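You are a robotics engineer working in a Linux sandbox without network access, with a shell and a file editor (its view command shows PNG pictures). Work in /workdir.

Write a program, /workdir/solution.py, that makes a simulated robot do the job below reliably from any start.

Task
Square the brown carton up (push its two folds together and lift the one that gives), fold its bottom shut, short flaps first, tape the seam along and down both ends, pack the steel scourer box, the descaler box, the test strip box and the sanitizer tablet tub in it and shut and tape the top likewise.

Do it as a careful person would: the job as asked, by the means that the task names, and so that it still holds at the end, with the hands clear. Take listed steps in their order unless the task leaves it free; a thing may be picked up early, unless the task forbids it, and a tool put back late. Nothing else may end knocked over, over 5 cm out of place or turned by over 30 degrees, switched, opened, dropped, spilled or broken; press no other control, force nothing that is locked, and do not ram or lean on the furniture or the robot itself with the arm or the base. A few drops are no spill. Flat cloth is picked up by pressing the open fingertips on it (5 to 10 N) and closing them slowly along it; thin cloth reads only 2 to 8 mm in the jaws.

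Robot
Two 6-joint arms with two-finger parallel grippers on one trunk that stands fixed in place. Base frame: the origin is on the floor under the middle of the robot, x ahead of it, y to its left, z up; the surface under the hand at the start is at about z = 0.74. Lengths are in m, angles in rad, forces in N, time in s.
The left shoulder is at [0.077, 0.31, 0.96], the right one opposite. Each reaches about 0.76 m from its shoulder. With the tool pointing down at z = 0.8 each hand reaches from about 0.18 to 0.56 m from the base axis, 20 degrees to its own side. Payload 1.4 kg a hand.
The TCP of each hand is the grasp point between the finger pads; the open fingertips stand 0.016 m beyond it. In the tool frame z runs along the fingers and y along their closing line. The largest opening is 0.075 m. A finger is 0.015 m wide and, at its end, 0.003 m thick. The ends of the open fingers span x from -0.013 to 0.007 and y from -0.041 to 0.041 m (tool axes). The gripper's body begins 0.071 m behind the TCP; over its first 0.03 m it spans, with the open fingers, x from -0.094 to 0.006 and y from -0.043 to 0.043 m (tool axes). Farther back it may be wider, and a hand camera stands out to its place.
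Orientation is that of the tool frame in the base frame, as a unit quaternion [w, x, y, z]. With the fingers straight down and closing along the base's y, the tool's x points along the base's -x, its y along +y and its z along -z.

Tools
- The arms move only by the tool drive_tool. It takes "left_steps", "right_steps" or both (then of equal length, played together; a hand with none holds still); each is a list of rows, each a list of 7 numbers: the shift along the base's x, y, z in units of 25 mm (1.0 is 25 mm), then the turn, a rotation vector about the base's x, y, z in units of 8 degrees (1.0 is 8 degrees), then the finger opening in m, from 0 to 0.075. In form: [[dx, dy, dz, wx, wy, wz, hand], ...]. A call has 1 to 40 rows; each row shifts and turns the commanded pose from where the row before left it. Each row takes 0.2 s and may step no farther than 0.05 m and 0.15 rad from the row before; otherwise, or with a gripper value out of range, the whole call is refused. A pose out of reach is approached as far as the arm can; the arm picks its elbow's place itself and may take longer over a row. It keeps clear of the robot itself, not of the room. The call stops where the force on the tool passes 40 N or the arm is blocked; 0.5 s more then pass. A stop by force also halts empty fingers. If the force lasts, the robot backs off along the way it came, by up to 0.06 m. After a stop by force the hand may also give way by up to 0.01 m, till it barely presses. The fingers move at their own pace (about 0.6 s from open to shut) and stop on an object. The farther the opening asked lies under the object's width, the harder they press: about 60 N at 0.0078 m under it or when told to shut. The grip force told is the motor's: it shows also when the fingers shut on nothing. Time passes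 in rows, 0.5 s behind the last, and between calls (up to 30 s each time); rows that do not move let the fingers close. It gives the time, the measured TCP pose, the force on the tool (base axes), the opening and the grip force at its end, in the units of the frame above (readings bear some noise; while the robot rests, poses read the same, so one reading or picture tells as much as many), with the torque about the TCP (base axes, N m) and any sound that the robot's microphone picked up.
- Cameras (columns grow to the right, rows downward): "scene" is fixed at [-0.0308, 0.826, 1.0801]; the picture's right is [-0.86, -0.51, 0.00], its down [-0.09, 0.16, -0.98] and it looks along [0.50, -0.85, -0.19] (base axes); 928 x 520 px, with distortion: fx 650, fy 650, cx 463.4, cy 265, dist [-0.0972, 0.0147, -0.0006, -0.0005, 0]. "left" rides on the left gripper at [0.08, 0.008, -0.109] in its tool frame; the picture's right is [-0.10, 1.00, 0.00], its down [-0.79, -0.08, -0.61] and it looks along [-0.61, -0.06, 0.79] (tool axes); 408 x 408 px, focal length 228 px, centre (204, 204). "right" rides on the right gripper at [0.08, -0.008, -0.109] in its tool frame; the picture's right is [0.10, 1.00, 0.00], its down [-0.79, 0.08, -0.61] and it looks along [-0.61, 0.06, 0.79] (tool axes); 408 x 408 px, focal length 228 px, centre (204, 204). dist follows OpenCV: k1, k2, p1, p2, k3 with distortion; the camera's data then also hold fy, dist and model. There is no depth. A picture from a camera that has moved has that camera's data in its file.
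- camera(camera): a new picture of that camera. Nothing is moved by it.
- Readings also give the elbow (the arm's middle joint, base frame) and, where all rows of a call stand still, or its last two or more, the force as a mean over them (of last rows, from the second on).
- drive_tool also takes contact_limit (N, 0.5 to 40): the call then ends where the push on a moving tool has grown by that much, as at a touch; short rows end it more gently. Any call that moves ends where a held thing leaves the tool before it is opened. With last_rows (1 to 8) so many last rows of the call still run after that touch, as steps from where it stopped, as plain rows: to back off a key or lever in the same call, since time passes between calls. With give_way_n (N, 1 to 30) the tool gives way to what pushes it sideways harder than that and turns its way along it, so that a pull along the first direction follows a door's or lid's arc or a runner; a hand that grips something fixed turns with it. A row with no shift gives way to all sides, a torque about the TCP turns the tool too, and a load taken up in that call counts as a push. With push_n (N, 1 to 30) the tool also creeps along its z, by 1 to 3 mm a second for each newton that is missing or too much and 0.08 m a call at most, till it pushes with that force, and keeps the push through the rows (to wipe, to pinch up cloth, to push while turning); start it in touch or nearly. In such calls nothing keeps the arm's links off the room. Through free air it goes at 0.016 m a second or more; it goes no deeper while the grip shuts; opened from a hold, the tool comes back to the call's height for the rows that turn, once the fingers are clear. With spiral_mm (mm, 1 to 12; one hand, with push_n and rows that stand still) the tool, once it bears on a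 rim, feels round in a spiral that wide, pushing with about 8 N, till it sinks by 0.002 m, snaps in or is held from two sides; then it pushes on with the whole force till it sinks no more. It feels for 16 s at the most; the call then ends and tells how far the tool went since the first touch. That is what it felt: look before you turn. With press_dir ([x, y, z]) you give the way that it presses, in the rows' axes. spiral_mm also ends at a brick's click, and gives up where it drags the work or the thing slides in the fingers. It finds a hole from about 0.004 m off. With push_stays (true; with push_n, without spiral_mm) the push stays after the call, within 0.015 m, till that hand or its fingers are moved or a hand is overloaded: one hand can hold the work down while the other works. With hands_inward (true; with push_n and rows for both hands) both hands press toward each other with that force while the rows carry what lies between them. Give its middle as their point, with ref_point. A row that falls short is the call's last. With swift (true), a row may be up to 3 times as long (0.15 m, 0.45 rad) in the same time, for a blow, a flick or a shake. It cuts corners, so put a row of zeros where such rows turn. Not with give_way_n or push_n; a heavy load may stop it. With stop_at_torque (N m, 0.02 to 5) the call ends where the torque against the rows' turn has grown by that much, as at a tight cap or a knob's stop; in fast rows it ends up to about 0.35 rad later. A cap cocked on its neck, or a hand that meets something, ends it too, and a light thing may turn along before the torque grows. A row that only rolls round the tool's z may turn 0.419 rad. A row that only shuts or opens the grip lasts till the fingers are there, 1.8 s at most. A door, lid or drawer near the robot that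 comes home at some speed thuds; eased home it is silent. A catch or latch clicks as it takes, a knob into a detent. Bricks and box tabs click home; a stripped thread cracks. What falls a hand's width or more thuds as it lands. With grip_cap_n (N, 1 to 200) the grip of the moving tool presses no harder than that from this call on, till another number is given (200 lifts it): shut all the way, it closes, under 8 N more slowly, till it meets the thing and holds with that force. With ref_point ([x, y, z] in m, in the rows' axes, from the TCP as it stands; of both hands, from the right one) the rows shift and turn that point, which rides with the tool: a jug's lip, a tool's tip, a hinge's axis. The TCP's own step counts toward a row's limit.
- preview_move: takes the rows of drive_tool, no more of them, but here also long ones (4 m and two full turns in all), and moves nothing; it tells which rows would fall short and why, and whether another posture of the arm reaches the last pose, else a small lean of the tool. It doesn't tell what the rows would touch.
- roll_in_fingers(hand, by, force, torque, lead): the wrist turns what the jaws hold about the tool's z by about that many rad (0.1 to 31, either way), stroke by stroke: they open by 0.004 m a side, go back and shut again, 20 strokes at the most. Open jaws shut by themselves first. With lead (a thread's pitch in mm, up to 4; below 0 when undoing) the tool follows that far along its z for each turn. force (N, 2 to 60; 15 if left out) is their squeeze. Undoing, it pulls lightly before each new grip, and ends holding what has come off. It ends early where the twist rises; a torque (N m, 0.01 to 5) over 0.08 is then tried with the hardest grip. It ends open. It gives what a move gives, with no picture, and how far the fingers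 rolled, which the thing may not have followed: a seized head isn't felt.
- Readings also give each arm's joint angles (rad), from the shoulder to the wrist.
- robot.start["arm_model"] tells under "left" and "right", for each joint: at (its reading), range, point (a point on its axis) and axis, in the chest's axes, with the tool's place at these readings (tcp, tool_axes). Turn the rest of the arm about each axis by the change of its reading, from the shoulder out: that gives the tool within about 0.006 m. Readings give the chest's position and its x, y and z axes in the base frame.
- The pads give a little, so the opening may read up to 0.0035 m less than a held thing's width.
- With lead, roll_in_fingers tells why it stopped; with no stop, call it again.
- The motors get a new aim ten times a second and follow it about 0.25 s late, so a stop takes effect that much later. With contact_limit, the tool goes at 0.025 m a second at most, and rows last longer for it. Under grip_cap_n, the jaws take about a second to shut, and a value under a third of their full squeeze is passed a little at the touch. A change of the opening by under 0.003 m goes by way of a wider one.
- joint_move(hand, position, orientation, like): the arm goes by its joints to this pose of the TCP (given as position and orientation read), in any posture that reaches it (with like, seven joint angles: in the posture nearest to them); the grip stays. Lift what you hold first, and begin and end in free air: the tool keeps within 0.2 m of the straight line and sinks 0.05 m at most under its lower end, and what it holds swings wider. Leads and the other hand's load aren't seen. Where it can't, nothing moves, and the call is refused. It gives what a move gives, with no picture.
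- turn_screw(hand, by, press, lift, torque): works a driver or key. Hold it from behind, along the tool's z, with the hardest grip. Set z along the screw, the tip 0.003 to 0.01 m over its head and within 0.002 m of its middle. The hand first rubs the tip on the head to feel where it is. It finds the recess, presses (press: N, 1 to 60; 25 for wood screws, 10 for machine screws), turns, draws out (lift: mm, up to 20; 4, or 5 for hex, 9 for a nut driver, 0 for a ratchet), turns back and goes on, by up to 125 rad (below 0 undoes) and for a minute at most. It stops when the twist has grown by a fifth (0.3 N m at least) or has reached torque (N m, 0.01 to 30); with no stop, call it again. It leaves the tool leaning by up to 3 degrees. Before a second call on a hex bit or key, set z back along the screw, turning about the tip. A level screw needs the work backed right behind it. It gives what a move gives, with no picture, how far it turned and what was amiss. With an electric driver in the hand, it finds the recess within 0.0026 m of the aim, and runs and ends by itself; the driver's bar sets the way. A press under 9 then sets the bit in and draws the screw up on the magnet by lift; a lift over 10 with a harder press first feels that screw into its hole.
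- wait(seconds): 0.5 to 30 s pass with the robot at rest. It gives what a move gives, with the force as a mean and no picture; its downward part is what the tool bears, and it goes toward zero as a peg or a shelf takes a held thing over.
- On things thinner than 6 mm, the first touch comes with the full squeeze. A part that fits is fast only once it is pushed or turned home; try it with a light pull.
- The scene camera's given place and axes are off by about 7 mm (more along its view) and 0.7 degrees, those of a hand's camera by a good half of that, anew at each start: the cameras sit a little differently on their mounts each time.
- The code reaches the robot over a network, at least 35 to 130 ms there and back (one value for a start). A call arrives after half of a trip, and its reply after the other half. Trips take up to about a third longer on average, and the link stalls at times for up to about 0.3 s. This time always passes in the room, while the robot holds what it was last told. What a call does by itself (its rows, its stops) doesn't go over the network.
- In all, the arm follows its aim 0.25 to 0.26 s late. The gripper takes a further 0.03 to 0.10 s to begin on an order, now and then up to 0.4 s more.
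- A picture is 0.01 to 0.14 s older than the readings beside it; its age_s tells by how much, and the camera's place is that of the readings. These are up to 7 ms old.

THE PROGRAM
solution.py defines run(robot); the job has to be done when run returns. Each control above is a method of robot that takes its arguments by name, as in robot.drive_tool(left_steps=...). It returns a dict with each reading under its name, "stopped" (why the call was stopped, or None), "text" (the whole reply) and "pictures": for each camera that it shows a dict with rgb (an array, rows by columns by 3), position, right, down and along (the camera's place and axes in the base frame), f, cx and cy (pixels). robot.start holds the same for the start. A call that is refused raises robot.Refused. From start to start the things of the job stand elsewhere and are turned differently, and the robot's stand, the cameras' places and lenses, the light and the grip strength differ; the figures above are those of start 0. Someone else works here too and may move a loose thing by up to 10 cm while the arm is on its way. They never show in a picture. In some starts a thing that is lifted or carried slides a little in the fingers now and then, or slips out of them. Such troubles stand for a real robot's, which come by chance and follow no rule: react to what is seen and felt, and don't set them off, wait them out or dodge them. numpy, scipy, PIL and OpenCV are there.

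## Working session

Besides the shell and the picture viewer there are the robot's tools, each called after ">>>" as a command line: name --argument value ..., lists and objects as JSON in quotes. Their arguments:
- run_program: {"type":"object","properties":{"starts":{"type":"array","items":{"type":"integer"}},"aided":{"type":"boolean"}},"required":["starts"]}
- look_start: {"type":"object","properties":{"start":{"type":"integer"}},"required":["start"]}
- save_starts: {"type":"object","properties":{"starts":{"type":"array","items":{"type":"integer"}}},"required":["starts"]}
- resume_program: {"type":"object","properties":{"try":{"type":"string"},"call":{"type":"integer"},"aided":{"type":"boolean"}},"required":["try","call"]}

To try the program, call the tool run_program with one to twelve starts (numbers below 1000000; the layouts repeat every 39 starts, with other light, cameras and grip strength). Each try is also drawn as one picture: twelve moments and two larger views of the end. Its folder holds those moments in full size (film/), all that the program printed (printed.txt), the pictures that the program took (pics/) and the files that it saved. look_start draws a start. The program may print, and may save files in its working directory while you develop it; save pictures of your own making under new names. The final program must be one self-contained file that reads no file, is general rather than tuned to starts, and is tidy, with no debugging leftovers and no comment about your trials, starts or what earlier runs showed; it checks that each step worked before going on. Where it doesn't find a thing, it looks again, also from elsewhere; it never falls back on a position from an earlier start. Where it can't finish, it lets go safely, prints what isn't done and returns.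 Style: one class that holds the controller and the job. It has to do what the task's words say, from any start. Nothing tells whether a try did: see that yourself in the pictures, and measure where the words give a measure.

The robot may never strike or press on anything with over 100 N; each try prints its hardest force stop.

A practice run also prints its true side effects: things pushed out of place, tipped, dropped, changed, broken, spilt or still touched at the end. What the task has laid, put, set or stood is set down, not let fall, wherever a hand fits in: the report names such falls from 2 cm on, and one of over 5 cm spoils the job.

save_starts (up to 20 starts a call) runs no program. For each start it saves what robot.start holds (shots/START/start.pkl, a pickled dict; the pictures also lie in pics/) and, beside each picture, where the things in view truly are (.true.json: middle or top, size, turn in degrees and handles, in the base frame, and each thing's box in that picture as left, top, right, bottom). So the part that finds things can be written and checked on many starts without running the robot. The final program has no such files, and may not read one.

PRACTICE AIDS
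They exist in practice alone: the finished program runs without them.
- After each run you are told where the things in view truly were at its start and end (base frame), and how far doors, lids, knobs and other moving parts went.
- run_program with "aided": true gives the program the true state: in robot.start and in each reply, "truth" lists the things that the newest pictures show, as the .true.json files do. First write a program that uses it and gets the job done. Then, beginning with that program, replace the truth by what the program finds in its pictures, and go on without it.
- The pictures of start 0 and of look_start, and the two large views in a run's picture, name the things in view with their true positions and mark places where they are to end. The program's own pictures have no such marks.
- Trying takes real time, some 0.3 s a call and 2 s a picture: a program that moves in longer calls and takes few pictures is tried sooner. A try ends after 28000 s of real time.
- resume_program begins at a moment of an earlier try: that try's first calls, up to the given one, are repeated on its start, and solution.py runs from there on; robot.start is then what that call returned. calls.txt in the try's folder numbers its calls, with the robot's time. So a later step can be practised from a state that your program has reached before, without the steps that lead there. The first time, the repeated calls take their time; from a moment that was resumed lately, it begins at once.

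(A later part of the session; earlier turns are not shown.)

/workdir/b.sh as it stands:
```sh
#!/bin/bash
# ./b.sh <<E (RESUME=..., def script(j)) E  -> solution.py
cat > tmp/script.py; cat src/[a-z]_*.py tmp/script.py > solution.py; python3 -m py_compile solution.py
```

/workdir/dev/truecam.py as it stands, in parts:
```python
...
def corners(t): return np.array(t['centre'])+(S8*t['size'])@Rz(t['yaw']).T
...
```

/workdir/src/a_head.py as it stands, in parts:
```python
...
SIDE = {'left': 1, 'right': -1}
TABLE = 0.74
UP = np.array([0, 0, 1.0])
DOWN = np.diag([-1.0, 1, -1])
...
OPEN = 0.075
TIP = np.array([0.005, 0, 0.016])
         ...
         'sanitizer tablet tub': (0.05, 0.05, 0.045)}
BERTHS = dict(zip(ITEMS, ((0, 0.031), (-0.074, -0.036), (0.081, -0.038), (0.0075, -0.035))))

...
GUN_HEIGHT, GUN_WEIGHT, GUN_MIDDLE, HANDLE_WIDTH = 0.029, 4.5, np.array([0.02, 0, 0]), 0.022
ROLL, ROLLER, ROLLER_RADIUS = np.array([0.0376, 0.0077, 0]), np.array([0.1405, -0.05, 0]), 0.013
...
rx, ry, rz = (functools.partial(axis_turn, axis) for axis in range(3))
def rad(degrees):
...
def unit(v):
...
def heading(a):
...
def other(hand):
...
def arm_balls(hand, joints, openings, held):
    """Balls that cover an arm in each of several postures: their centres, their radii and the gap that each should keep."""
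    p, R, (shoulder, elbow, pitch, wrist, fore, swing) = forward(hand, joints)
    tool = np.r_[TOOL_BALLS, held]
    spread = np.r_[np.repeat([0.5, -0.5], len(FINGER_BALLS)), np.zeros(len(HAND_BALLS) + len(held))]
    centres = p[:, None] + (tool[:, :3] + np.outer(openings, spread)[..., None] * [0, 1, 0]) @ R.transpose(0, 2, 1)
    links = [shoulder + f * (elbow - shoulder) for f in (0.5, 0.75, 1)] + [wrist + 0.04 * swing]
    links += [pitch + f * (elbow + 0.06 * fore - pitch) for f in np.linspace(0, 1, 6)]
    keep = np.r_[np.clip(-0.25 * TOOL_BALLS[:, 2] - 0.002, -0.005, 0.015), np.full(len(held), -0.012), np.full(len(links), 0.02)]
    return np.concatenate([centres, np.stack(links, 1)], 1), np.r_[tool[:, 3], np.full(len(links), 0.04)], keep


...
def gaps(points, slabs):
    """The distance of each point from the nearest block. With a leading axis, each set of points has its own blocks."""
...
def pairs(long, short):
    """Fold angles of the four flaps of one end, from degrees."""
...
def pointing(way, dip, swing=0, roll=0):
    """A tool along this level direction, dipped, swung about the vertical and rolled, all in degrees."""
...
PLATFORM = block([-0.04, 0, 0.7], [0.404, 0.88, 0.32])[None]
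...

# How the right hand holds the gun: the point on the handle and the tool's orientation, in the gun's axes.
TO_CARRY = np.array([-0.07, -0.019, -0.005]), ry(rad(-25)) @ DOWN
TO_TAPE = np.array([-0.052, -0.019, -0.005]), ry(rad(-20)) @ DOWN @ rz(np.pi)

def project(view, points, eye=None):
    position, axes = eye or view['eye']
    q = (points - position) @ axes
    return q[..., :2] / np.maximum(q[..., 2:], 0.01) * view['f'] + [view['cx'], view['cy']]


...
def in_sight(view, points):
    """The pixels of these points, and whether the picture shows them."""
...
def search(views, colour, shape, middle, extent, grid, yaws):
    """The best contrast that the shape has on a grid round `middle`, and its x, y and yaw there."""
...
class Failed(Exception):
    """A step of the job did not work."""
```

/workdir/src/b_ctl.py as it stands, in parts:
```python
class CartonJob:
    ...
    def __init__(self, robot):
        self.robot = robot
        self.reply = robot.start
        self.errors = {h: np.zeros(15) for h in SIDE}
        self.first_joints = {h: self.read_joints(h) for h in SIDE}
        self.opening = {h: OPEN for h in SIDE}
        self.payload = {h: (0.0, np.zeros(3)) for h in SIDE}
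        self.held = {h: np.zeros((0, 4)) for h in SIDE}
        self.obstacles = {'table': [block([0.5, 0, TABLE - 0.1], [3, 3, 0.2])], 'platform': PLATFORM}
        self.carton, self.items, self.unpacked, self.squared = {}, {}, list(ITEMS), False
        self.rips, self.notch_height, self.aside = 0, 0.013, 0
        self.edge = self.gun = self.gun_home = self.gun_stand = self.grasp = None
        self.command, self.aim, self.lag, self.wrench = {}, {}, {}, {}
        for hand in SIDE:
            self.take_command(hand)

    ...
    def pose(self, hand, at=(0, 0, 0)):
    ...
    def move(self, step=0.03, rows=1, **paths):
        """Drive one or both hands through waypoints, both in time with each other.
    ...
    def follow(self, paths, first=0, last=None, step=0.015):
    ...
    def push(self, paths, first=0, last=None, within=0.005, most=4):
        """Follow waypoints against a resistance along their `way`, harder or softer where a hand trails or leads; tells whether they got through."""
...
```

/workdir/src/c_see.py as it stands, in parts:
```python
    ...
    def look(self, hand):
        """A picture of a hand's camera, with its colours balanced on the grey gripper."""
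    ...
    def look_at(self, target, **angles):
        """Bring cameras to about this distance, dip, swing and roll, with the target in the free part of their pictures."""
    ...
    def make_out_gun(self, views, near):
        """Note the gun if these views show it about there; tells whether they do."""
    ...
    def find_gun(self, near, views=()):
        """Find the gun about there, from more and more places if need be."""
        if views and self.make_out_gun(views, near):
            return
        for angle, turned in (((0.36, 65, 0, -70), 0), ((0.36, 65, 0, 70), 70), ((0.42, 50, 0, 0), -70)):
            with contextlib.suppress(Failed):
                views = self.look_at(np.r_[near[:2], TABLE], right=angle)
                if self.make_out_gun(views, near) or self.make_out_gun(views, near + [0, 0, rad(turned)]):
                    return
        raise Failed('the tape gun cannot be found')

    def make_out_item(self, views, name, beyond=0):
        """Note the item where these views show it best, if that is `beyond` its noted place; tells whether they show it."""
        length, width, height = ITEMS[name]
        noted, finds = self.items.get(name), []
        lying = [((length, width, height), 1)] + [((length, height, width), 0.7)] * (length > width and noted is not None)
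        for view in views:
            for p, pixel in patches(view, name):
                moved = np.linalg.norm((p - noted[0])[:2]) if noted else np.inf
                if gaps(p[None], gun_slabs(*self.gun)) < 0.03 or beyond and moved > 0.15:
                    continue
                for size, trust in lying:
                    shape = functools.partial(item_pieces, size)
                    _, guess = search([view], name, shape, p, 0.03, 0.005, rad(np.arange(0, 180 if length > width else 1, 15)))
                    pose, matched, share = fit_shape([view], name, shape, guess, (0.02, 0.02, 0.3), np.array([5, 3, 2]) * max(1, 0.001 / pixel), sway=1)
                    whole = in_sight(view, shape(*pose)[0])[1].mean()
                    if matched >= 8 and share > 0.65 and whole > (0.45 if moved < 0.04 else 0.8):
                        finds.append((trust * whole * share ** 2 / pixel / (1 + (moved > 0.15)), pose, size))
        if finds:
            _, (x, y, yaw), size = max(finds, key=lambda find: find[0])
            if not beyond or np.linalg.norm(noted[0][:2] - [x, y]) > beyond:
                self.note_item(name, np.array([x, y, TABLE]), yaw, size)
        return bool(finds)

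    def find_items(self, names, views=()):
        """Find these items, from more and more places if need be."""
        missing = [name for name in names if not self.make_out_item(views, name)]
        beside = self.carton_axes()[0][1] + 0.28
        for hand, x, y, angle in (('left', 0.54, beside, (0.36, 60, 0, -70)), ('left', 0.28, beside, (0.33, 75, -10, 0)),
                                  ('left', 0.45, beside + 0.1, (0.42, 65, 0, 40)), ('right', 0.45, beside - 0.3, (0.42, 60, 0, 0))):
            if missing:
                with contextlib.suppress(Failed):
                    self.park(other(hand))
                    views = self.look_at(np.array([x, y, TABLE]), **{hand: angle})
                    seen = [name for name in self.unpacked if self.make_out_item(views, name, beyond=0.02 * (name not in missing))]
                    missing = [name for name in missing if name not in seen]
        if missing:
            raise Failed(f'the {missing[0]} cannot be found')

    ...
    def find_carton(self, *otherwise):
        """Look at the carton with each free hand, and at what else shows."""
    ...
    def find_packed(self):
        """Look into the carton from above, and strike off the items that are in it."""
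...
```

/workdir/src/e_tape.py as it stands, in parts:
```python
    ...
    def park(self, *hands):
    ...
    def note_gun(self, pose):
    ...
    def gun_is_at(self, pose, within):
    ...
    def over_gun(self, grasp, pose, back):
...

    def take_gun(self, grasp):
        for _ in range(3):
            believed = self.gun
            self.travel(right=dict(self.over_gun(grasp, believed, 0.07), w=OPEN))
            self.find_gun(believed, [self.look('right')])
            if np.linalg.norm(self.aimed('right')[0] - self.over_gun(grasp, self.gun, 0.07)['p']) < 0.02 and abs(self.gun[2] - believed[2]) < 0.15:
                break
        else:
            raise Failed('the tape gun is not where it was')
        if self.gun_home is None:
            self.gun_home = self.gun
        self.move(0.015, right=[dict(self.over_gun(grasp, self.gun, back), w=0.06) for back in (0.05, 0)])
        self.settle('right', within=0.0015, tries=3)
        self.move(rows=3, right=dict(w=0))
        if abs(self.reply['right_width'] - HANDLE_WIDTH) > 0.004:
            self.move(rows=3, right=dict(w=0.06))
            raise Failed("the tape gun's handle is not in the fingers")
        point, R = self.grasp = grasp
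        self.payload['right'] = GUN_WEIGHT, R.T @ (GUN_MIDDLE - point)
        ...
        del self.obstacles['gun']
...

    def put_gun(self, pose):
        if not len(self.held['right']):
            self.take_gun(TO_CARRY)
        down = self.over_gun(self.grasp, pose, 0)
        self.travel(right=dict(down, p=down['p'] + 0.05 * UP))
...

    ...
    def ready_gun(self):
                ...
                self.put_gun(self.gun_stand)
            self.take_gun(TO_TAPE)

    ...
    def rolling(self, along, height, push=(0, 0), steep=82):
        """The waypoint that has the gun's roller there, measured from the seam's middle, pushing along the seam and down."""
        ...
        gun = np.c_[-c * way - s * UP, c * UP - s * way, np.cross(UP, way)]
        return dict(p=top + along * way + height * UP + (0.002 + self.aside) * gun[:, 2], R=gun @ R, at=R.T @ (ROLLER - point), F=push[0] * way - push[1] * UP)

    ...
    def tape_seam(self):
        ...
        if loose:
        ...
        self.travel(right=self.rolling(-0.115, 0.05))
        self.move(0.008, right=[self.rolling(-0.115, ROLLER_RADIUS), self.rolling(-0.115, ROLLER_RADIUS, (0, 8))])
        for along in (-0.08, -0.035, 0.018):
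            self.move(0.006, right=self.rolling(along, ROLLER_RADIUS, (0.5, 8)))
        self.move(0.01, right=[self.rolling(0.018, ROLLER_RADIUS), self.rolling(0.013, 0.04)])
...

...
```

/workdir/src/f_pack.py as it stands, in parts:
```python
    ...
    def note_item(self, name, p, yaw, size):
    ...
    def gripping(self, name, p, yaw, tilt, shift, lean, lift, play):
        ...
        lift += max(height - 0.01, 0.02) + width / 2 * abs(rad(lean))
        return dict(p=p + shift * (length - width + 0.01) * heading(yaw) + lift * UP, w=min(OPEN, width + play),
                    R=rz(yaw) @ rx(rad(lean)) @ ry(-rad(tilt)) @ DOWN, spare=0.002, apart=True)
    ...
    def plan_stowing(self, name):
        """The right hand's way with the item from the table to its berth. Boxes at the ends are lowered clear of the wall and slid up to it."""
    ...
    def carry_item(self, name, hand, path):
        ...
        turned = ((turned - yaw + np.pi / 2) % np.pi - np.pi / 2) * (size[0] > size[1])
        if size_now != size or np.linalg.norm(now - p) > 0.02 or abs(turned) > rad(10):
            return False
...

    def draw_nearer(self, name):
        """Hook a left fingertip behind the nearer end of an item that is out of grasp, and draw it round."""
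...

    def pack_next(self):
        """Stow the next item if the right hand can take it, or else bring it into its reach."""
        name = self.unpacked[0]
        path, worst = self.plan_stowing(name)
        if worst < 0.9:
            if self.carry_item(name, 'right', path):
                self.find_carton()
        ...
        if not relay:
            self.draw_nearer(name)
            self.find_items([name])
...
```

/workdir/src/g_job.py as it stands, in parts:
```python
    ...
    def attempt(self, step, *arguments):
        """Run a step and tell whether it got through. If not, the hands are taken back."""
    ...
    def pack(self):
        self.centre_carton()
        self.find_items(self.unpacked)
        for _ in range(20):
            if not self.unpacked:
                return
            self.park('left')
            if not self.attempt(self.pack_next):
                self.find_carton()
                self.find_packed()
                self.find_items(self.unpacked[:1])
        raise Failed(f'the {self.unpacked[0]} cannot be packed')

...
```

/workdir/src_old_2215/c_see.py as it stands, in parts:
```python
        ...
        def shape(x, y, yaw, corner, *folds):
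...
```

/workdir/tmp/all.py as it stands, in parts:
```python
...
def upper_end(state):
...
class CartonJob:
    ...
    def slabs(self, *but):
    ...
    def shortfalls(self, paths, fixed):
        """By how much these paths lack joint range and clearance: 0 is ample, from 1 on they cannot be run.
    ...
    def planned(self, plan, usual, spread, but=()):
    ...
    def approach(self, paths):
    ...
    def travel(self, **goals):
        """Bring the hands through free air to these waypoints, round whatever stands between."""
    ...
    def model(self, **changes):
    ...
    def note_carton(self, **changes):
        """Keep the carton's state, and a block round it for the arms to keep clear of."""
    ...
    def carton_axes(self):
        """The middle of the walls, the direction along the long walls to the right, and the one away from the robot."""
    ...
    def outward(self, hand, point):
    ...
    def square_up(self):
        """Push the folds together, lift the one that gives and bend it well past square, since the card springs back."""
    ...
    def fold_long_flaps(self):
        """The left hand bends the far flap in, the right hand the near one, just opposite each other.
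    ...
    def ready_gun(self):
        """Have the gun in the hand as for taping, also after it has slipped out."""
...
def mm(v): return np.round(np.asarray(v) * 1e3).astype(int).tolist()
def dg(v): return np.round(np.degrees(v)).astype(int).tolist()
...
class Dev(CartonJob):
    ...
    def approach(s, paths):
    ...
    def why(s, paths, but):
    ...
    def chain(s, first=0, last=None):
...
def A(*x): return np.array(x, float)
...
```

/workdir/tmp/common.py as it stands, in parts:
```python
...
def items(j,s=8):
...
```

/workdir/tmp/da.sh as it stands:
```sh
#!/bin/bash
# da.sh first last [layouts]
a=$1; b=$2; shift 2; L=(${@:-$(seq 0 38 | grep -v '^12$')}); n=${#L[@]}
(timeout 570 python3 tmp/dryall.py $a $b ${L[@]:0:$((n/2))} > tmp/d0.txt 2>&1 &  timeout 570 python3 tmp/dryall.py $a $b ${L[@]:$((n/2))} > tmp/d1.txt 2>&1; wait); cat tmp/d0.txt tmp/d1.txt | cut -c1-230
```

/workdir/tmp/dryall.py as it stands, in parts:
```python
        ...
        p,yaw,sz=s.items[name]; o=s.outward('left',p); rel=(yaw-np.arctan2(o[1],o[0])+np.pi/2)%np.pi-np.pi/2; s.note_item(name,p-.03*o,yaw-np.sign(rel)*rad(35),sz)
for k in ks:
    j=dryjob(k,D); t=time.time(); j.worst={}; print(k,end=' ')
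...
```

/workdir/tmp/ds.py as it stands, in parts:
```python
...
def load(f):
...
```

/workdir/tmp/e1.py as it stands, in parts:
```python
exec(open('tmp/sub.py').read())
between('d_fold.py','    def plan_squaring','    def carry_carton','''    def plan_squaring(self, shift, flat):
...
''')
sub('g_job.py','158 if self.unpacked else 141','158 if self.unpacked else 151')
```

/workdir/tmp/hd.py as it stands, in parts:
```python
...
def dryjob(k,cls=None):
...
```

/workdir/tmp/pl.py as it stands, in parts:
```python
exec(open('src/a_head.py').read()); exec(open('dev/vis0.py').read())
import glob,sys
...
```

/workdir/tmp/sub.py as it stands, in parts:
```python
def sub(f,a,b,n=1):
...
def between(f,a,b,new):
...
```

View /workdir/tmp/o.png

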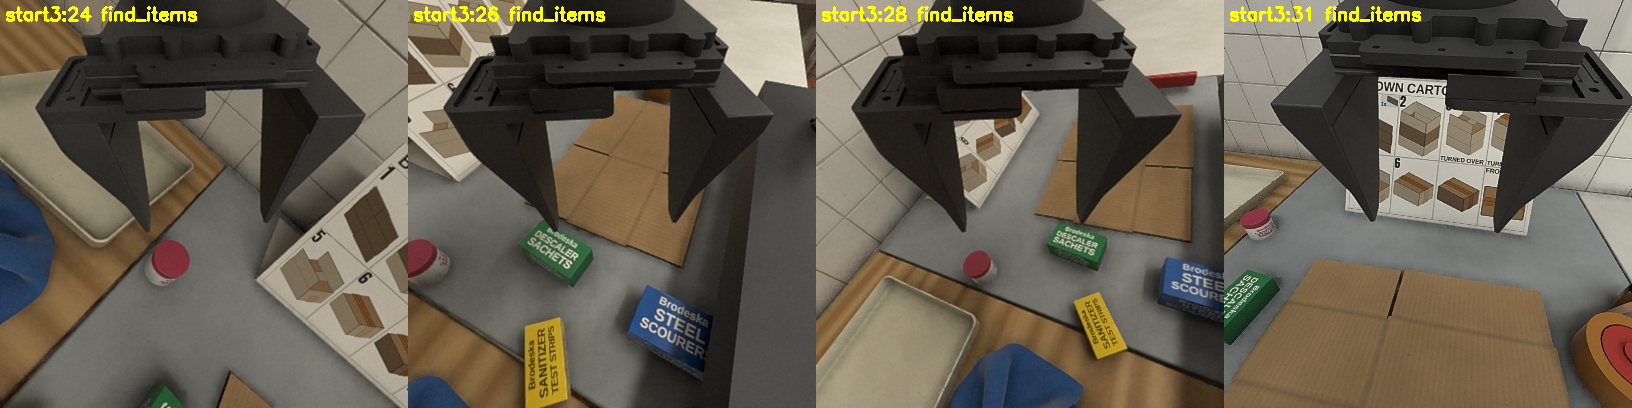

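```bash
cd /workdir; python3 - <<'E'
import pickle,glob
for r,name,a,b in (('070_start5','descaler box',350,375),('070_start8','sanitizer tablet tub',305,345)):
  for f in sorted(glob.glob(f'runs/{r}/view_*.pkl')):
    n=int(f[-8:-4])
    if a<=n<=b:
      d=pickle.load(open(f,'rb')); t=d['truth'].get(name)
      print(r,n,d['tag'],d['hand'],t and {k:t[k] for k in ('centre','yaw','tilt') if k in t}, d['items'][name][0].round(3))
E
sed -n '/^36[0-9]/p;/^37[01]/p' runs/070_start5/calls.txt | cut -c1-100 | head -14;  awk '/== 7/,0' runs/070_start8/log.txt | sed -n '/ 309 item/,/FAILED/p' | cut -c1-170; sed -n '/^3[12][0-9]/p' runs/070_start8/calls.txt | cut -c1-80 | tail -14
```

```text
070_start5 353 carry_item left {'centre': [0.56, 0.266, 0.758], 'yaw': 30.0, 'tilt': 0} [0.565 0.267 0.74 ]
070_start5 367 carry_item right {'centre': [0.355, 0.017, 0.758], 'yaw': 10.0, 'tilt': 0} [0.33 0.02 0.74]
070_start5 369 carry_item right {'centre': [0.395, 0.007, 0.758], 'yaw': 13.0, 'tilt': 0} [0.351 0.021 0.74 ]
070_start5 371 carry_item right {'centre': [0.395, 0.007, 0.758], 'yaw': 13.0, 'tilt': 0} [0.396 0.008 0.74 ]
070_start8 305 find_packed right {'centre': [0.557, 0.027, 0.762], 'yaw': -147.0, 'tilt': 0} [0.56  0.031 0.74 ]
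070_start8 309 carry_item left {'centre': [0.557, 0.027, 0.762], 'yaw': -147.0, 'tilt': 0} [0.56  0.031 0.74 ]
070_start8 324 carry_item right {'centre': [0.296, 0.033, 0.763], 'yaw': -166.0, 'tilt': 0} [0.29 0.06 0.74]
070_start8 335 find_carton left {'centre': [0.285, 0.006, 0.764], 'yaw': 133.0, 'tilt': 88} [0.291 0.042 0.74 ]
070_start8 336 find_carton right {'centre': [0.285, 0.006, 0.764], 'yaw': 133.0, 'tilt': 88} [0.291 0.042 0.74 ]
070_start8 339 find_packed right {'centre': [0.285, 0.006, 0.764], 'yaw': 133.0, 'tilt': 88} [0.291 0.042 0.74 ]
070_start8 342 find_items left {'centre': [0.285, 0.006, 0.764], 'yaw': 133.0, 'tilt': 88} [0.291 0.042 0.74 ]
070_start8 344 find_items left {'centre': [0.285, 0.006, 0.764], 'yaw': 133.0, 'tilt': 88} [0.291 0.042 0.74 ]
360 740.9 s drive_tool
361 741.7 s drive_tool
362 743.5 s drive_tool
363 744.8 s drive_tool
364 746.2 s drive_tool
365 751.6 s drive_tool
366 757.4 s drive_tool
367 757.5 s camera
368 760.8 s drive_tool
369 760.9 s camera
370 764.3 s drive_tool
371 764.3 s camera
   309 item sanitize True carry_item [557, 30] 0  moved [-3, -1] err [0, 3] -33
   319 down [-2, 3, -2] 0.0485
   322 plan plan_carry 4.87 0.0654 -2.61e-18 -2.12e-18 -5.68e-08 -12.1 1.9 | 0.69 0.2s r things [6, 41] 0.7; r joints [2, 3] -0.0
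   324 item sanitize True carry_item [291, 42] 0  moved [1, -18] err [-5, 9] -14
   329 FAILED pack_next the sanitizer tablet tub is not in the fingers [('pack_next', 1671), ('carry_item', 1621)]
316 687.6 s drive_tool
317 688.3 s drive_tool
318 689.1 s drive_tool
319 690.9 s drive_tool
320 692.2 s drive_tool
321 693.6 s drive_tool
322 699.0 s drive_tool
323 704.8 s drive_tool
324 704.8 s camera
325 706.7 s drive_tool
326 707.5 s drive_tool
327 708.3 s drive_tool
328 709.8 s drive_tool
329 711.2 s drive_tool
```

```bash
cd /workdir; for s in 13 19 25 32 37; do echo "-- $s"; awk '/== 9/,/== 10/' runs/070_start$s/log.txt | grep -E "tape_seam \[(-80|-35|18), -?[0-9]+, 13\]|tape_end \[-7[0-9], -?[0-9]+, 13\]" | awk '{printf "%s%s%s%s%s%s%s r%s | ", substr($2,6,1),$3,$4,"e",$7,$8,$9,$NF} END{print ""}'; done;  for s in 13 19 25 32 37 0 5 8; do echo "-- b $s"; awk '/== 5/,/== 6/' runs/070_start$s/log.txt | grep -E "tape_seam \[(-80|-35|18), -?[0-9]+, 13\]" | awk '{printf "%s%s%s%s r%s | ", "e",$7,$8,$9,$NF} END{print ""}'; done
```

```text
-- 13
s[-80,2,e[0,6,-10] r1 | s[-35,2,e[1,6,-9] r1 | s[18,2,e[-3,6,-10] r1 | e[-74,2,e[3,8,-10] r1 | e[-74,2,e[1,6,-7] r0 | s[-80,2,e[-1,3,-8] r1 | s[-35,2,e[-1,1,-7] r2 | s[18,2,e[0,3,-7] r1 | e[-74,2,e[2,5,-7] r1 | e[-74,2,e[2,2,-4] r0 | 
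-- 19
s[-80,2,e[1,5,-9] r1 | s[-35,2,e[1,7,-9] r1 | s[18,2,e[-4,9,-9] r1 | e[-74,2,e[3,9,-8] r1 | e[-74,2,e[1,6,-6] r0 | s[-80,2,e[1,3,-7] r1 | s[-35,2,e[-1,3,-7] r1 | s[18,2,e[-2,5,-6] r1 | e[-73,2,e[-1,5,-7] r1 | e[-73,2,e[0,4,-5] r0 | 
-- 25
s[-80,2,e[-3,2,-3] r1 | s[-35,2,e[-3,2,-3] r2 | s[18,2,e[-6,3,-3] r1 | e[-73,2,e[-2,3,-3] r1 | e[-73,2,e[-3,1,0] r0 | s[-80,2,e[-2,1,-1] r1 | s[-35,2,e[-2,1,0] r2 | s[18,2,e[-2,1,0] r1 | e[-73,2,e[-2,1,0] r1 | e[-73,2,e[-3,-2,3] r0 | 
-- 32
s[-80,2,e[0,8,-9] r1 | s[-35,2,e[-2,10,-10] r1 | s[18,2,e[-4,11,-10] r0 | s[-80,14,e[4,8,-9] r0 | s[-35,14,e[2,7,-10] r0 | s[18,14,e[-1,9,-9] r0 | s[-80,-10,e[1,6,-8] r1 | s[-35,-10,e[2,8,-9] r1 | s[18,-10,e[-1,8,-9] r1 | e[-74,-10,e[-1,7,-8] r1 | e[-74,-10,e[-2,6,-6] r0 | s[-80,2,e[-4,2,-4] r1 | s[-35,2,e[-2,2,-5] r2 | s[18,2,e[-3,3,-6] r1 | e[-74,2,e[-3,3,-4] r1 | e[-74,2,e[-4,1,-2] r0 | 
-- 37
s[-80,2,e[-1,3,-7] r1 | s[-35,2,e[-2,4,-8] r1 | s[18,2,e[-2,5,-7] r1 | e[-74,2,e[3,4,-6] r1 | e[-74,2,e[2,3,-5] r0 | s[-80,2,e[2,2,-6] r1 | s[-35,2,e[2,2,-7] r1 | s[18,2,e[1,3,-7] r2 | e[-73,2,e[3,5,-7] r1 | e[-73,2,e[2,3,-4] r0 | 
-- b 13
e[-3,2,-3] r1 | e[-2,0,-4] r2 | e[-6,2,-4] r1 | e[-2,2,-4] r1 | e[-2,2,-3] r1 | e[-3,3,-4] r1 | 
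-- b 19
e[-4,0,-3] r1 | e[-2,0,-3] r2 | e[-4,0,-3] r1 | e[-1,1,-4] r1 | e[-1,-1,-3] r1 | e[-3,1,-4] r2 | 
-- b 25
e[-5,-3,0] r1 | e[-6,-2,0] r1 | e[-4,-3,0] r2 | e[-4,-2,-1] r1 | e[-2,-2,-1] r2 | e[-1,0,0] r1 | 
-- b 32
e[-8,-1,-1] r1 | e[-7,-1,-2] r1 | e[-7,1,-2] r2 | e[-5,-3,0] r1 | e[-3,-1,-1] r2 | e[-4,1,-2] r1 | 
-- b 37
e[-6,-2,-3] r1 | e[-5,-3,-3] r1 | e[-6,0,-3] r2 | e[-3,-1,-3] r1 | e[0,-1,-3] r1 | e[-2,0,-3] r2 | 
-- b 0
e[-7,-3,-2] r1 | e[-8,-3,-1] r1 | e[-7,-1,0] r2 | e[-1,0,-3] r1 | e[-2,1,-3] r1 | e[-2,1,-3] r2 | 
-- b 5
e[-8,-1,0] r1 | e[-6,-3,0] r2 | e[-5,-2,1] r1 | e[-7,-1,2] r1 | e[-5,-2,2] r1 | e[-5,-3,2] r2 | 
-- b 8
e[-6,0,-2] r1 | e[-4,1,-2] r1 | e[-7,2,-2] r2 | e[-4,0,0] r1 | e[-2,0,-1] r2 | e[-4,-1,0] r1 | 
```

```bash
cd /workdir
cat tmp/sub.py; python3 - <<'E'
exec(open('tmp/sub.py').read())
# items
sub('c_see.py',"""[((length, height, width), 0.7)] * (length > width and noted is not None)""","""[((length, height, width), 0.7)] * (length > width and noted is not None and not beyond)""")
sub('c_see.py',"""                    whole = in_sight(view, shape(*pose)[0])[1].mean()
""","""                    corners, = shape(*pose)
                    whole = np.mean(in_sight(view, corners)[1] | (corners[:, 0] < PLATFORM[..., 0].max() + 0.025))
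""")
between('c_see.py','''        missing = [name for name in names if not self.make_out_item(views, name)]''','''            if missing:
                with contextlib''','''        missing = [name for name in names if not self.make_out_item(views, name)]
        beside = self.carton_axes()[0][1] + 0.28
        noted = [(*self.items[name][0][:2], (0.34, 55, 0, 0), [name]) for name in missing if name in self.items]
        for x, y, angle, sought in ((0.54, beside, (0.36, 60, 0, -70), names), (0.28, beside, (0.33, 75, -10, 0), names), *noted,
                                    (0.45, beside + 0.1, (0.42, 65, 0, 40), names), (0.45, beside - 0.3, (0.42, 60, 0, 0), names)):
            hand = 'left' if y > beside - 0.2 else 'right'
''')
sub('c_see.py',"""            if missing:
                with contextlib""","""            if set(missing) & set(sought):
                with contextlib""")
between('c_see.py','''        for angle, turned in (((0.36, 65, 0, -70), 0)''','''        raise Failed('the tape gun cannot be found')''','''        for aside, angle in (((0, 0), (0.36, 65, 0, -70)), ((0, 0), (0.36, 65, 0, 70)), ((0.12, -0.05), (0.42, 50, 0, 0)), ((-0.08, 0.15), (0.4, 70, 0, 0))):
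            with contextlib.suppress(Failed):
                views = self.look_at(np.r_[near[:2] + aside, TABLE], right=angle)
                if self.make_out_gun(views, near) or self.make_out_gun(views, search(views, 'gun', gun_reds, near, 0.3, 0.015, rad(np.arange(0, 360, 9)))[1]):
                    return
''')
sub('g_job.py',"""        self.find_items(self.unpacked)
        for _ in range(20):
            if not self.unpacked:
                return
            self.park('left')
            if not self.attempt(self.pack_next):
                self.find_carton()
                self.find_packed()
                self.find_items(self.unpacked[:1])
""","""        went_well = self.attempt(self.find_items, self.unpacked)
        for _ in range(30):
            if not self.unpacked:
                return
            self.park('left')
            went_well = self.attempt(self.pack_next, went_well)
            if not went_well:
                views = self.find_carton()
                self.find_packed()
                self.find_items(self.unpacked[:1], views)
""")
sub('f_pack.py','''    def pack_next(self):
        """Stow the next item if the right hand can take it, or else bring it into its reach."""
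        name = self.unpacked[0]
        path, worst = self.plan_stowing(name)
        if worst < 0.9:
''','''    def pack_next(self, stretch):
        """Stow the next item if the right hand can take it, or else bring it into its reach. With `stretch` it also reaches over to the left."""
        name = self.unpacked[0]
        path, worst = self.plan_stowing(name)
        if worst < 0.9 and self.items[name][0][1] < (0.2 if stretch else 0.14):
''')
sub('f_pack.py',"np.linalg.norm(now - p) > 0.02 or abs(turned) > rad(10)","np.linalg.norm(now - p) > 0.01 or abs(turned) > rad(8)")
sub('f_pack.py',"p + shift * (length - width + 0.01) * heading(yaw) + lift * UP","p + (shift * (length - width) - 0.005) * heading(yaw) + lift * UP")
sub('a_head.py',"[wrist + 0.04 * swing]","[wrist + 0.05 * swing]")
sub('a_head.py',"((0, 0.031), (-0.074, -0.036), (0.081, -0.038), (0.0075, -0.035))","((0, 0.033), (-0.074, -0.034), (0.081, -0.036), (0.0075, -0.027))")
# draw nearer, general
between('f_pack.py','''    def draw_nearer(self, name):''','''    def pack_next''','''    def hook(self, hand, name, edge, pull):
        """Put a fingertip down behind this point of a thing that is out of grasp, and draw it nearer."""
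        out = self.outward(hand, edge)

        def plan(*lean):
            return {hand: [dict(p=edge + gap * out + lift * UP, R=pointing(out, *lean), w=0, at=TIP)
                           for gap, lift in ((0.03, 0.045), (0.03, 0), (-pull, 0), (0.015 - pull, 0.06))]}

        paths = self.planned(plan, [50, 0, 0], [8, 15, 45], but=[name])
        self.approach(paths)
        self.follow(paths, 1, step=0.008)

    def draw_nearer(self, name):
        """Draw an item round by its nearer end."""
        p, yaw, (length, width, height) = self.items[name]
        along, across = (way * np.copysign(1, way @ self.outward('left', p)) for way in (heading(yaw), heading(yaw + np.pi / 2)))
        self.hook('left', name, p - 0.7 * (length - width) * along + width / 2 * across + (height - 0.014) * UP, 0.05)

''')
# gun
between('e_tape.py','''    def take_gun(self, grasp):''','''        if self.gun_home is None:''','''    def reach_gun(self, grasps):
        """Bring the hand over the gun, ready for the first of these grasps that there is room for, and tell which that is."""
        for _ in range(6):
            believed, fixed = self.gun, self.slabs('gun')
            grasp = next((grasp for grasp in grasps if self.shortfalls(
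                dict(right=[dict(self.over_gun(grasp, believed, back), w=0.06) for back in (0.07, 0)]), fixed).max() < 1), None)
            if grasp:
                self.travel(right=dict(self.over_gun(grasp, believed, 0.07), w=OPEN))
            else:
                roll = np.r_[believed[:2], TABLE + GUN_HEIGHT] + rz(believed[2]) @ ROLL
                self.hook('right', 'gun', roll + 0.055 * self.outward('right', roll), 0.09)
            self.find_gun(believed, [self.look('right')])
            if grasp and self.gun_is_at(believed, 0.009):
                return grasp
        raise Failed('the tape gun cannot be reached')

    def take_gun(self, *grasps):
        grasp = self.reach_gun(grasps)
''')
sub('e_tape.py',"""            self.take_gun(TO_CARRY)
""","""            self.take_gun(TO_CARRY, *[TO_TAPE] * (pose is self.gun_stand))
""")
sub('e_tape.py',"""        return dict(p=top + along * way + height * UP +""","""        height -= self.sag * (push[1] > 5)
        return dict(p=top + along * way + height * UP +""")
sub('e_tape.py',"""        self.move(0.008, right=[self.rolling(-0.115, ROLLER_RADIUS), self.rolling(-0.115, ROLLER_RADIUS, (0, 8))])
        for along in (-0.08, -0.035, 0.018):
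""","""        self.sag, pressed = 0, self.rolling(-0.115, ROLLER_RADIUS)
        self.move(0.008, right=[pressed, dict(pressed, F=-8 * UP)])
        self.sag = np.clip(pressed['p'][2] - self.pose('right', pressed['at'])[0][2] - 0.003, 0, 0.008)
        for along in (-0.112, -0.08, -0.035, 0.018):
""")
sub('b_ctl.py',"self.rips, self.notch_height, self.aside = 0, 0.013, 0","self.rips, self.notch_height, self.aside, self.sag = 0, 0.013, 0, 0")
E
sed -n '/def find_items/,/cannot be found/p' src/c_see.py; python3 -c "
exec(open('tmp/hd.py').read())"; tmp/da.sh 7 8 3 14 22 0 25 13 8 5
```

```text
def sub(f,a,b,n=1):
    f='/workdir/src/'+f; s=open(f).read(); assert s.count(a)>=1,(f,a); open(f,'w').write(s.replace(a,b,n))
def between(f,a,b,new):
    f='/workdir/src/'+f; s=open(f).read(); i=s.index(a); k=s.index(b,i) if b else len(s); open(f,'w').write(s[:i]+new+s[k:])
    def find_items(self, names, views=()):
        """Find these items, from more and more places if need be."""
        missing = [name for name in names if not self.make_out_item(views, name)]
        beside = self.carton_axes()[0][1] + 0.28
        noted = [(*self.items[name][0][:2], (0.34, 55, 0, 0), [name]) for name in missing if name in self.items]
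        for x, y, angle, sought in ((0.54, beside, (0.36, 60, 0, -70), names), (0.28, beside, (0.33, 75, -10, 0), names), *noted,
                                    (0.45, beside + 0.1, (0.42, 65, 0, 40), names), (0.45, beside - 0.3, (0.42, 60, 0, 0), names)):
            hand = 'left' if y > beside - 0.2 else 'right'
            if set(missing) & set(sought):
                with contextlib.suppress(Failed):
                    self.park(other(hand))
                    views = self.look_at(np.array([x, y, TABLE]), **{hand: angle})
                    seen = [name for name in self.unpacked if self.make_out_item(views, name, beyond=0.02 * (name not in missing))]
                    missing = [name for name in missing if name not in seen]
        if missing:
            raise Failed(f'the {missing[0]} cannot be found')
3 ok spot [390, -200] -74 8s sim 195
14 (draw stee) FAIL packing it: there is no room for the arms ['pack', 'attempt', 'pack_next', 'draw_nearer', 'draw_nearer', 'hook', 'planned'] spot [382, -216] -74 4s sim 41 | hook 5.6 l things [2, 15] 5.6; l platform [2, 15] 4.3
22 FAIL laying the tape gun ready: the tape gun cannot be reached ['insist', '<genexpr>', 'attempt', 'stand_gun', 'put_gun', 'take_gun', 'reach_gun'] spot [289, -156] -77 0s sim 59
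0 ok spot [399, -200] -74 14s sim 222
25 ok spot [386, -195] -75 19s sim 280 | travel 0.8 r things [11, 37] 0.8; r joints [0, 3] -1.0
13 ok spot [390, -200] -74 8s sim 195
8 ok spot [390, -200] -74 9s sim 195
5 ok spot [396, -181] -78 15s sim 284
```

```bash
cd /workdir; cat > tmp/t8.py <<'E'
exec(open('/workdir/tmp/hd.py').read())
for k in range(39):
    j=dryjob(k); P=dict(right=[dict(j.over_gun(TO_CARRY,j.gun,b),w=.06) for b in (.07,0)]); w=j.shortfalls(P,j.slabs('gun')).max()
    if w>.5: print(k,mm(j.gun[:2]),dg(j.gun[2]),j.why(P,['gun']))
for k in range(39):
    j=dryjob(k)
    for n,(p,yaw,s) in j.items.items():
        if p[0]<.25: print(k,n[:5],mm(p[:2]),dg(yaw)%180 if 0 else dg(yaw),'minx',mm(j.obstacles[n][0][:,0].min()))
j=dryjob(12); print(12,j.carton['x'],j.carton['y'],dg(j.carton['yaw']),j.gun,{n[:4]:mm(v[0][:2]) for n,v in j.items.items()})
E
python3 tmp/t8.py
```

```text
22 [329, -436] 0 r platform [1, 37] 2.2; r things [1, 37] 1.4
24 [401, -416] -1 r platform [1, 37] 0.6; r things [1, 37] -0.2
1 steel [237, 113] 82 minx 203
2 steel [227, 22] 179 minx 179
3 steel [192, 40] 178 minx 144
12 steel [223, 335] 13 minx 171
14 steel [206, 98] 92 minx 177
17 steel [211, 147] -105 minx 172
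22 steel [200, 161] -106 minx 160
24 steel [238, 128] -89 minx 210
30 steel [246, 150] -78 minx 209
32 steel [241, 44] -86 minx 210
12 0.5156238404835214 0.2132811397333668 -42 [ 0.5556 -0.0667  0.    ] {'stee': [223, 335], 'desc': [388, 514], 'test': [305, 452], 'sani': [520, 511]}
```

```bash
cd /workdir; python3 - <<'E'
exec(open('tmp/sub.py').read())
between('f_pack.py','''    def hook(self, hand''','''    def pack_next''','''    def shove(self, hand, name, edge, way, far):
        """Put a fingertip down beside this point of a thing that is out of grasp, and push it that way."""
        def plan(*lean):
            return {hand: [dict(p=edge + gone * way + lift * UP, R=pointing(self.outward(hand, edge), *lean), w=0, at=TIP)
                           for gone, lift in ((-0.025, 0.045), (-0.025, 0), (far, 0), (far - 0.015, 0.06))]}

        self.park(other(hand))
        paths = self.planned(plan, [60, 0, 0], [20, 20, 50], but=[name])
        self.approach(paths)
        self.follow(paths, 1, step=0.008)

    def turn_item(self, name):
        """Push an item that is out of grasp at one end, so that it turns: away from the platform, or round toward the left arm."""
        p, yaw, (length, width, height) = self.items[name]
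        out = self.outward('left', p) if p[0] > 0.3 else heading(0)
        along, across = (way * np.copysign(1, way @ out) for way in (heading(yaw), heading(yaw + np.pi / 2)))
        p = p + (height - 0.014) * UP
        if p[0] > 0.3:
            return self.shove('left', name, p - 0.7 * (length - width) * along + width / 2 * across, -out, 0.05)
        for way, hand in itertools.product((along, -along), SIDE):
            with contextlib.suppress(Failed):
                return self.shove(hand, name, p - length / 2 * way - 0.25 * width * across, way, 0.05)
        raise Failed(f'the {name} is out of reach')

''')
sub('f_pack.py',"self.draw_nearer(name)","self.turn_item(name)")
between('e_tape.py','''    def reach_gun(self, grasps):''','''        if self.gun_home is None:''','''    def reach_gun(self, grasps, to):
        """Bring the hand over the gun, ready for the first of these grasps that has room there and where it is to go, and tell which that is."""
        def has_room(grasp):
            path = [dict(self.over_gun(grasp, pose, back), w=0.06, apart=True) for pose in (self.gun, to) for back in (0.07, 0)]
            return self.shortfalls(dict(right=path), self.slabs('gun')).max() < 0.9

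        for _ in range(6):
            believed, grasp = self.gun, next(filter(has_room, grasps), None)
            if grasp:
                self.travel(right=dict(self.over_gun(grasp, believed, 0.07), w=OPEN))
            else:
                roll = np.r_[believed[:2], TABLE + GUN_HEIGHT] + rz(believed[2]) @ ROLL
                way = unit(np.r_[self.gun_stand[:2], roll[2]] - roll)
                self.shove('right', 'gun', roll - 0.055 * way, way, 0.09)
            self.find_gun(believed, [self.look('right')])
            if grasp and self.gun_is_at(believed, 0.009):
                return grasp
        raise Failed('the tape gun cannot be reached')

    def take_gun(self, grasps, to):
        grasp = self.reach_gun(grasps, to)
''')
sub('e_tape.py',"""self.take_gun(TO_CARRY, *[TO_TAPE] * (pose is self.gun_stand))""","""self.take_gun([*TO_CARRY, TO_TAPE], pose)""")
sub('e_tape.py',"""self.take_gun(TO_TAPE)""","""self.take_gun([TO_TAPE], self.gun_stand)""")
sub('a_head.py',"TO_CARRY = np.array([-0.07, -0.019, -0.005]), ry(rad(-25)) @ DOWN","TO_CARRY = [(np.array([-0.07, -0.019, -0.005]), ry(-rad(tilt)) @ DOWN) for tilt in (25, 12, 0, 40)]")
s=open('tmp/dryall.py').read()
a=s.index('    def draw_nearer'); b=s.index('for k in ks')
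s=s[:a]+'''    def shove(s,hand,name,edge,way,far):
        Dev.shove(s,hand,name,edge,way,far); print('(shove',hand,name[:4],dg(np.arctan2(way[1],way[0])),end=') ')
        if name=='gun': s.note_gun(s.gun+far*way); return
        p,yaw,sz=s.items[name]; r=(edge-p)*[1,1,0]; t=np.sign(np.cross(r,way)[2])*rad(40); c=edge+far*way-rz(t)@r; s.note_item(name,A(*c[:2],TABLE),yaw+t,sz); print(mm(c[:2]),dg(yaw+t),end=' ')
'''+s[b:]
open('tmp/dryall.py','w').write(s)
E
tmp/da.sh 7 8 | cut -c1-200
```

```text
0 ok spot [399, -200] -74 11s sim 222
1 ok spot [390, -200] -74 6s sim 195
2 ok spot [390, -200] -74 3s sim 160
3 ok spot [390, -200] -74 6s sim 195
4 ok spot [390, -200] -74 6s sim 192
5 ok spot [396, -181] -78 11s sim 284
6 ok spot [390, -200] -74 10s sim 224
7 ok spot [390, -200] -74 6s sim 195
8 ok spot [390, -200] -74 6s sim 195
9 (shove left desc 157) [668, 22] -62 ok spot [390, -200] -74 11s sim 240
10 ok spot [390, -200] -74 8s sim 196 | travel 0.7 r joints [11, 6] 0.7; r things [8, 37] 0.0
11 ok spot [399, -200] -74 11s sim 223 | travel 0.8 r joints [11, 6] 0.8; r things [5, 7] 0.0
13 ok spot [390, -200] -74 6s sim 195
14 (shove left stee -88) [234, 69] 132 ok spot [382, -216] -74 5s sim 171
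15 ok spot [390, -200] -74 9s sim 221
16 ok spot [413, -226] -74 8s sim 225
17 ok spot [390, -200] -74 9s sim 233 | travel 0.8 l platform [11, 11] 0.8; l joints [11, 5] 0.3
18 ok spot [390, -200] -74 8s sim 215
19 ok spot [390, -200] -74 6s sim 194
20 ok spot [390, -200] -74 6s sim 191
21 ok spot [390, -200] -74 9s sim 217
22 (shove right gun -85) (shove left stee -106) [218, 125] -66 ok spot [386, -200] -75 12s sim 261 | shove 1.3 r platform [1, 0] 1.3; r things [1, 37] 0.2
23 ok spot [390, -200] -74 6s sim 194
24 ok spot [390, -200] -74 8s sim 221
25 ok spot [386, -195] -75 15s sim 280 | travel 0.8 r things [11, 37] 0.8; r joints [0, 3] -1.0
26 ok spot [390, -200] -74 12s sim 220
27 ok spot [377, -202] -73 4s sim 157
28 ok spot [390, -200] -74 6s sim 195
29 ok spot [399, -200] -74 6s sim 195
30 ok spot [390, -200] -74 6s sim 196
31 ok spot [390, -200] -74 7s sim 195
32 ok spot [390, -200] -74 6s sim 195
33 ok spot [390, -200] -74 9s sim 224
34 ok spot [381, -243] -75 11s sim 220 | travel 0.8 l joints [11, 6] 0.8; l things [10, 0] -0.5
35 ok spot [386, -200] -75 6s sim 188
36 ok spot [390, -200] -74 6s sim 192
37 ok spot [390, -200] -74 13s sim 278
38 ok spot [390, -200] -74 7s sim 189
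```

```bash
cd /workdir; python3 - <<'E'
exec(open('tmp/sub.py').read())
sub('a_head.py',"TO_CARRY = [(np.array([-0.07, -0.019, -0.005]), ry(-rad(tilt)) @ DOWN) for tilt in (25, 12, 0, 40)]","TO_CARRY = [(np.array([x, -0.019, z]), ry(-rad(tilt)) @ DOWN) for x, z, tilt in ((-0.07, -0.005, 25), (-0.062, 0.003, -3), (-0.07, -0.005, 42))]")
E
cat > tmp/t8.py <<'E'
exec(open('/workdir/tmp/hd.py').read())
class D(Dev):
    def shove(s,hand,name,edge,way,far):
        Dev.shove(s,hand,name,edge,way,far); s.log+='s'; s.note_gun(s.gun+far*way)
for k in (22,24):
  j=dryjob(k)
  for g in TO_CARRY:
    P=dict(right=[dict(j.over_gun(g,j.gun,b),w=.06) for b in (.07,0)]); print(k,j.why(P,['gun']))
for x,y in ((.59,-.59),(.5,-.45),(.3,-.5),(.27,-.38),(.45,-.7),(.56,-.35),(.25,-.65)):
  print(x,y,end=': ')
  for yaw in range(0,360,30):
    j=dryjob(8,D); j.log=''; j.chain(1,2); j.squared=True; j.note_carton(x=.39,y=-.2,yaw=-1.3,corner=np.pi/2,roll=-np.pi,bottom=pairs(90,90)); j.note_gun(A(x,y,rad(yaw)))
    if gaps(j.obstacles['gun'][0].reshape(-1,3),j.slabs('gun','table')).min()<0 or gaps(j.obstacles['gun'][1:].reshape(-1,3),j.slabs('gun','table')).min()<0: print('-',end=' '); continue
    try: j.ready_gun(); print('ok'+j.log,end=' ')
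    except Failed as e: print('F'+j.log+str(e)[9:13],end=' ')
  print(flush=True)
E
python3 tmp/t8.py
```

```text
22 r platform [1, 37] 2.2; r things [1, 37] 1.4
22 r platform [1, 37] 0.1; r things [1, 37] -0.7
22 r platform [0, 37] 2.2; r things [0, 37] 1.4
24 r platform [1, 37] 0.6; r things [1, 37] -0.2
24 r jumps [0, 3] -1.0; r joints [0, 6] -2.5
24 r platform [0, 37] 3.8; r things [0, 37] 3.0
0.59 -0.59: ok oks okss Fssssssgun  Fssssssgun  Fssssssgun  Fssssssgun  okss oks ok ok ok 
0.5 -0.45: ok - ok ok - - Fssssssgun  okss ok - oks ok 
0.3 -0.5: ok ok ok ok Fssssssgun  Fssssssgun  - ok ok ok ok ok 
0.27 -0.38: - - - - ok - - - - ok ok - 
0.45 -0.7: ok oks oks Fssssssgun  Fssssssgun  Fssssssgun  Fssssssgun  oks ok ok ok ok 
0.56 -0.35: ok - ok - - - - oksss oks oksss - - 
0.25 -0.65: ok ok oks Fssssssgun  Fssssssgun  Fssssssgun  ok ok ok ok ok ok 
```

```bash
cd /workdir; python3 - <<'E'
exec(open('tmp/sub.py').read())
between('a_head.py',"# How the right hand holds the gun","def project","""# How the right hand may hold the gun: the point on the handle and the tool's orientation, in the gun's axes.
GRASPS = [(np.array([x, -0.019, z]), ry(-rad(tilt)) @ DOWN @ rz(rad(roll))) for x, z, tilt, roll in (
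    (-0.07, -0.005, 25, 0), (-0.062, 0.003, -3, 0), (-0.07, -0.005, 42, 0), (-0.06, -0.005, -25, 180), (-0.06, -0.005, 0, 180), (-0.052, -0.005, 20, 180))]
TO_TAPE = GRASPS[-1]


""")
sub('e_tape.py',"[*TO_CARRY, TO_TAPE]","GRASPS")
E
sed -i 's/TO_CARRY/GRASPS[:0]/' tmp/t8.py; python3 tmp/t8.py; tmp/da.sh 1 2 | grep -v "ok spot [^|]*$"; sed -n '/def take_gun/,/def seam/p' src/e_tape.py
```

```text
0.59 -0.59: ok oks okss okss okss oks oks oks oks ok ok ok 
0.5 -0.45: ok - ok ok - - ok ok ok - oks ok 
0.3 -0.5: ok ok ok ok ok ok - ok ok ok ok ok 
0.27 -0.38: - - - - Fno r - - - - ok ok - 
0.45 -0.7: ok oks oks oks oks oks oks oks ok ok ok ok 
0.56 -0.35: ok - ok - - - - ok oks oksss - - 
0.25 -0.65: ok ok ok ok ok ok ok ok ok ok ok ok 
    def take_gun(self, grasps, to):
        grasp = self.reach_gun(grasps, to)
        if self.gun_home is None:
            self.gun_home = self.gun
        self.move(0.015, right=[dict(self.over_gun(grasp, self.gun, back), w=0.06) for back in (0.05, 0)])
        self.settle('right', within=0.0015, tries=3)
        self.move(rows=3, right=dict(w=0))
        if abs(self.reply['right_width'] - HANDLE_WIDTH) > 0.004:
            self.move(rows=3, right=dict(w=0.06))
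            raise Failed("the tape gun's handle is not in the fingers")
        point, R = self.grasp = grasp
        self.payload['right'] = GUN_WEIGHT, R.T @ (GUN_MIDDLE - point)
        self.held['right'] = np.c_[(GUN_BALLS[:, :3] - point) @ R, GUN_BALLS[:, 3]]
        del self.obstacles['gun']
        self.move(0.01, right=dict(p=self.aimed('right')[0] + 0.05 * UP))

    def put_gun(self, pose):
        if not len(self.held['right']):
            self.take_gun(GRASPS, pose)
        down = self.over_gun(self.grasp, pose, 0)
        self.travel(right=dict(down, p=down['p'] + 0.05 * UP))
        self.move(0.008, right=dict(down, p=down['p'] - 0.002 * UP))
        self.unload('right')
        self.move(rows=3, right={})
        self.move(rows=3, right=dict(w=0.06))
        self.note_gun(pose)
        self.move(0.02, right=self.over_gun(self.grasp, pose, 0.08))

    def stand_gun(self):
        """Lay the gun aside, turned so that the hand can take it for taping."""
        middle, u, _ = self.carton_axes()
        place = np.array([max(0.38, self.edge + 0.1), min(-0.575, middle[1] + 0.205 * u[1] - 0.145), 0])
        x, y, _ = self.outward('right', place)
        self.gun_stand = place + [0, 0, np.arctan2(y, x) + rad(82)]
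        self.put_gun(self.gun_stand)

    def ready_gun(self):
        """Have the gun in the hand as for taping, also after it has slipped out."""
        if not len(self.held['right']):
            if not self.gun_is_at(self.gun_stand, 0.04):
                self.put_gun(self.gun_stand)
            self.take_gun([TO_TAPE], self.gun_stand)

    def seam(self):
```

```bash
cd /workdir; python3 - <<'E'
exec(open('tmp/sub.py').read())
sub('e_tape.py',"""        for _ in range(6):
            believed, grasp""","""        for looks in range(8):
            believed, grasp""")
sub('e_tape.py',"""            else:
                roll = np.r_""","""            elif looks:
                roll = np.r_""")
E
cat > tmp/t9.py <<'E'
exec(open('/workdir/tmp/hd.py').read())
for k in (8,30,1,16):
  for c in (12,25,45,60,72):
    j=dryjob(k); j.chain(1,2); j.worst={}; j.note_carton(x=.39,y=-.2,yaw=-1.3,corner=rad(c))
    try: j.square_up(); print(k,c,'ok',*[f'| {n} {w:.1f} {y}' for n,(w,y) in j.worst.items() if w>.5])
    except Failed as e: print(k,c,e,j.worst)
for f in ((50,0),(0,50)):
  for roll in (-np.pi,-2*np.pi):
    j=dryjob(8); j.chain(1,2); j.squared=True; j.note_carton(x=.39,y=-.2,yaw=-1.3,corner=np.pi/2,roll=roll); j.note_carton(**{upper_end(j.carton):rad([f[0],90,f[1],90])}); j.fold_long_flaps()
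    m=j.model(**{upper_end(j.carton):rad([f[0],90,f[1],90])}); e=2 if roll<-4 else 1; print(f,roll,'flap0 v',mm((m[e].mean(0)-j.carton_axes()[0])@j.carton_axes()[2]), np.roll(rad([f[0],f[1]]),upper_end(j.carton)=='bottom'))
E
python3 tmp/t9.py
```

```text
8 12 ok
8 25 ok
8 45 ok
8 60 ok
8 72 ok
30 12 ok
30 25 ok
30 45 ok
30 60 ok
30 72 ok
1 12 ok
1 25 ok
1 45 ok
1 60 ok
1 72 ok
16 12 ok
16 25 ok
16 45 ok
16 60 ok
16 72 ok
(50, 0) -3.141592653589793 flap0 v -54 [0.     0.8727]
(50, 0) -6.283185307179586 flap0 v 54 [0.8727 0.    ]
(0, 50) -3.141592653589793 flap0 v -87 [0.8727 0.    ]
(0, 50) -6.283185307179586 flap0 v 87 [0.     0.8727]
```

```bash
cd /workdir; ./b.sh <<'E'
RESUME=None
def script(j): j.chain()
E
cp -r src src_old_0110
```

```text
(no output)
```

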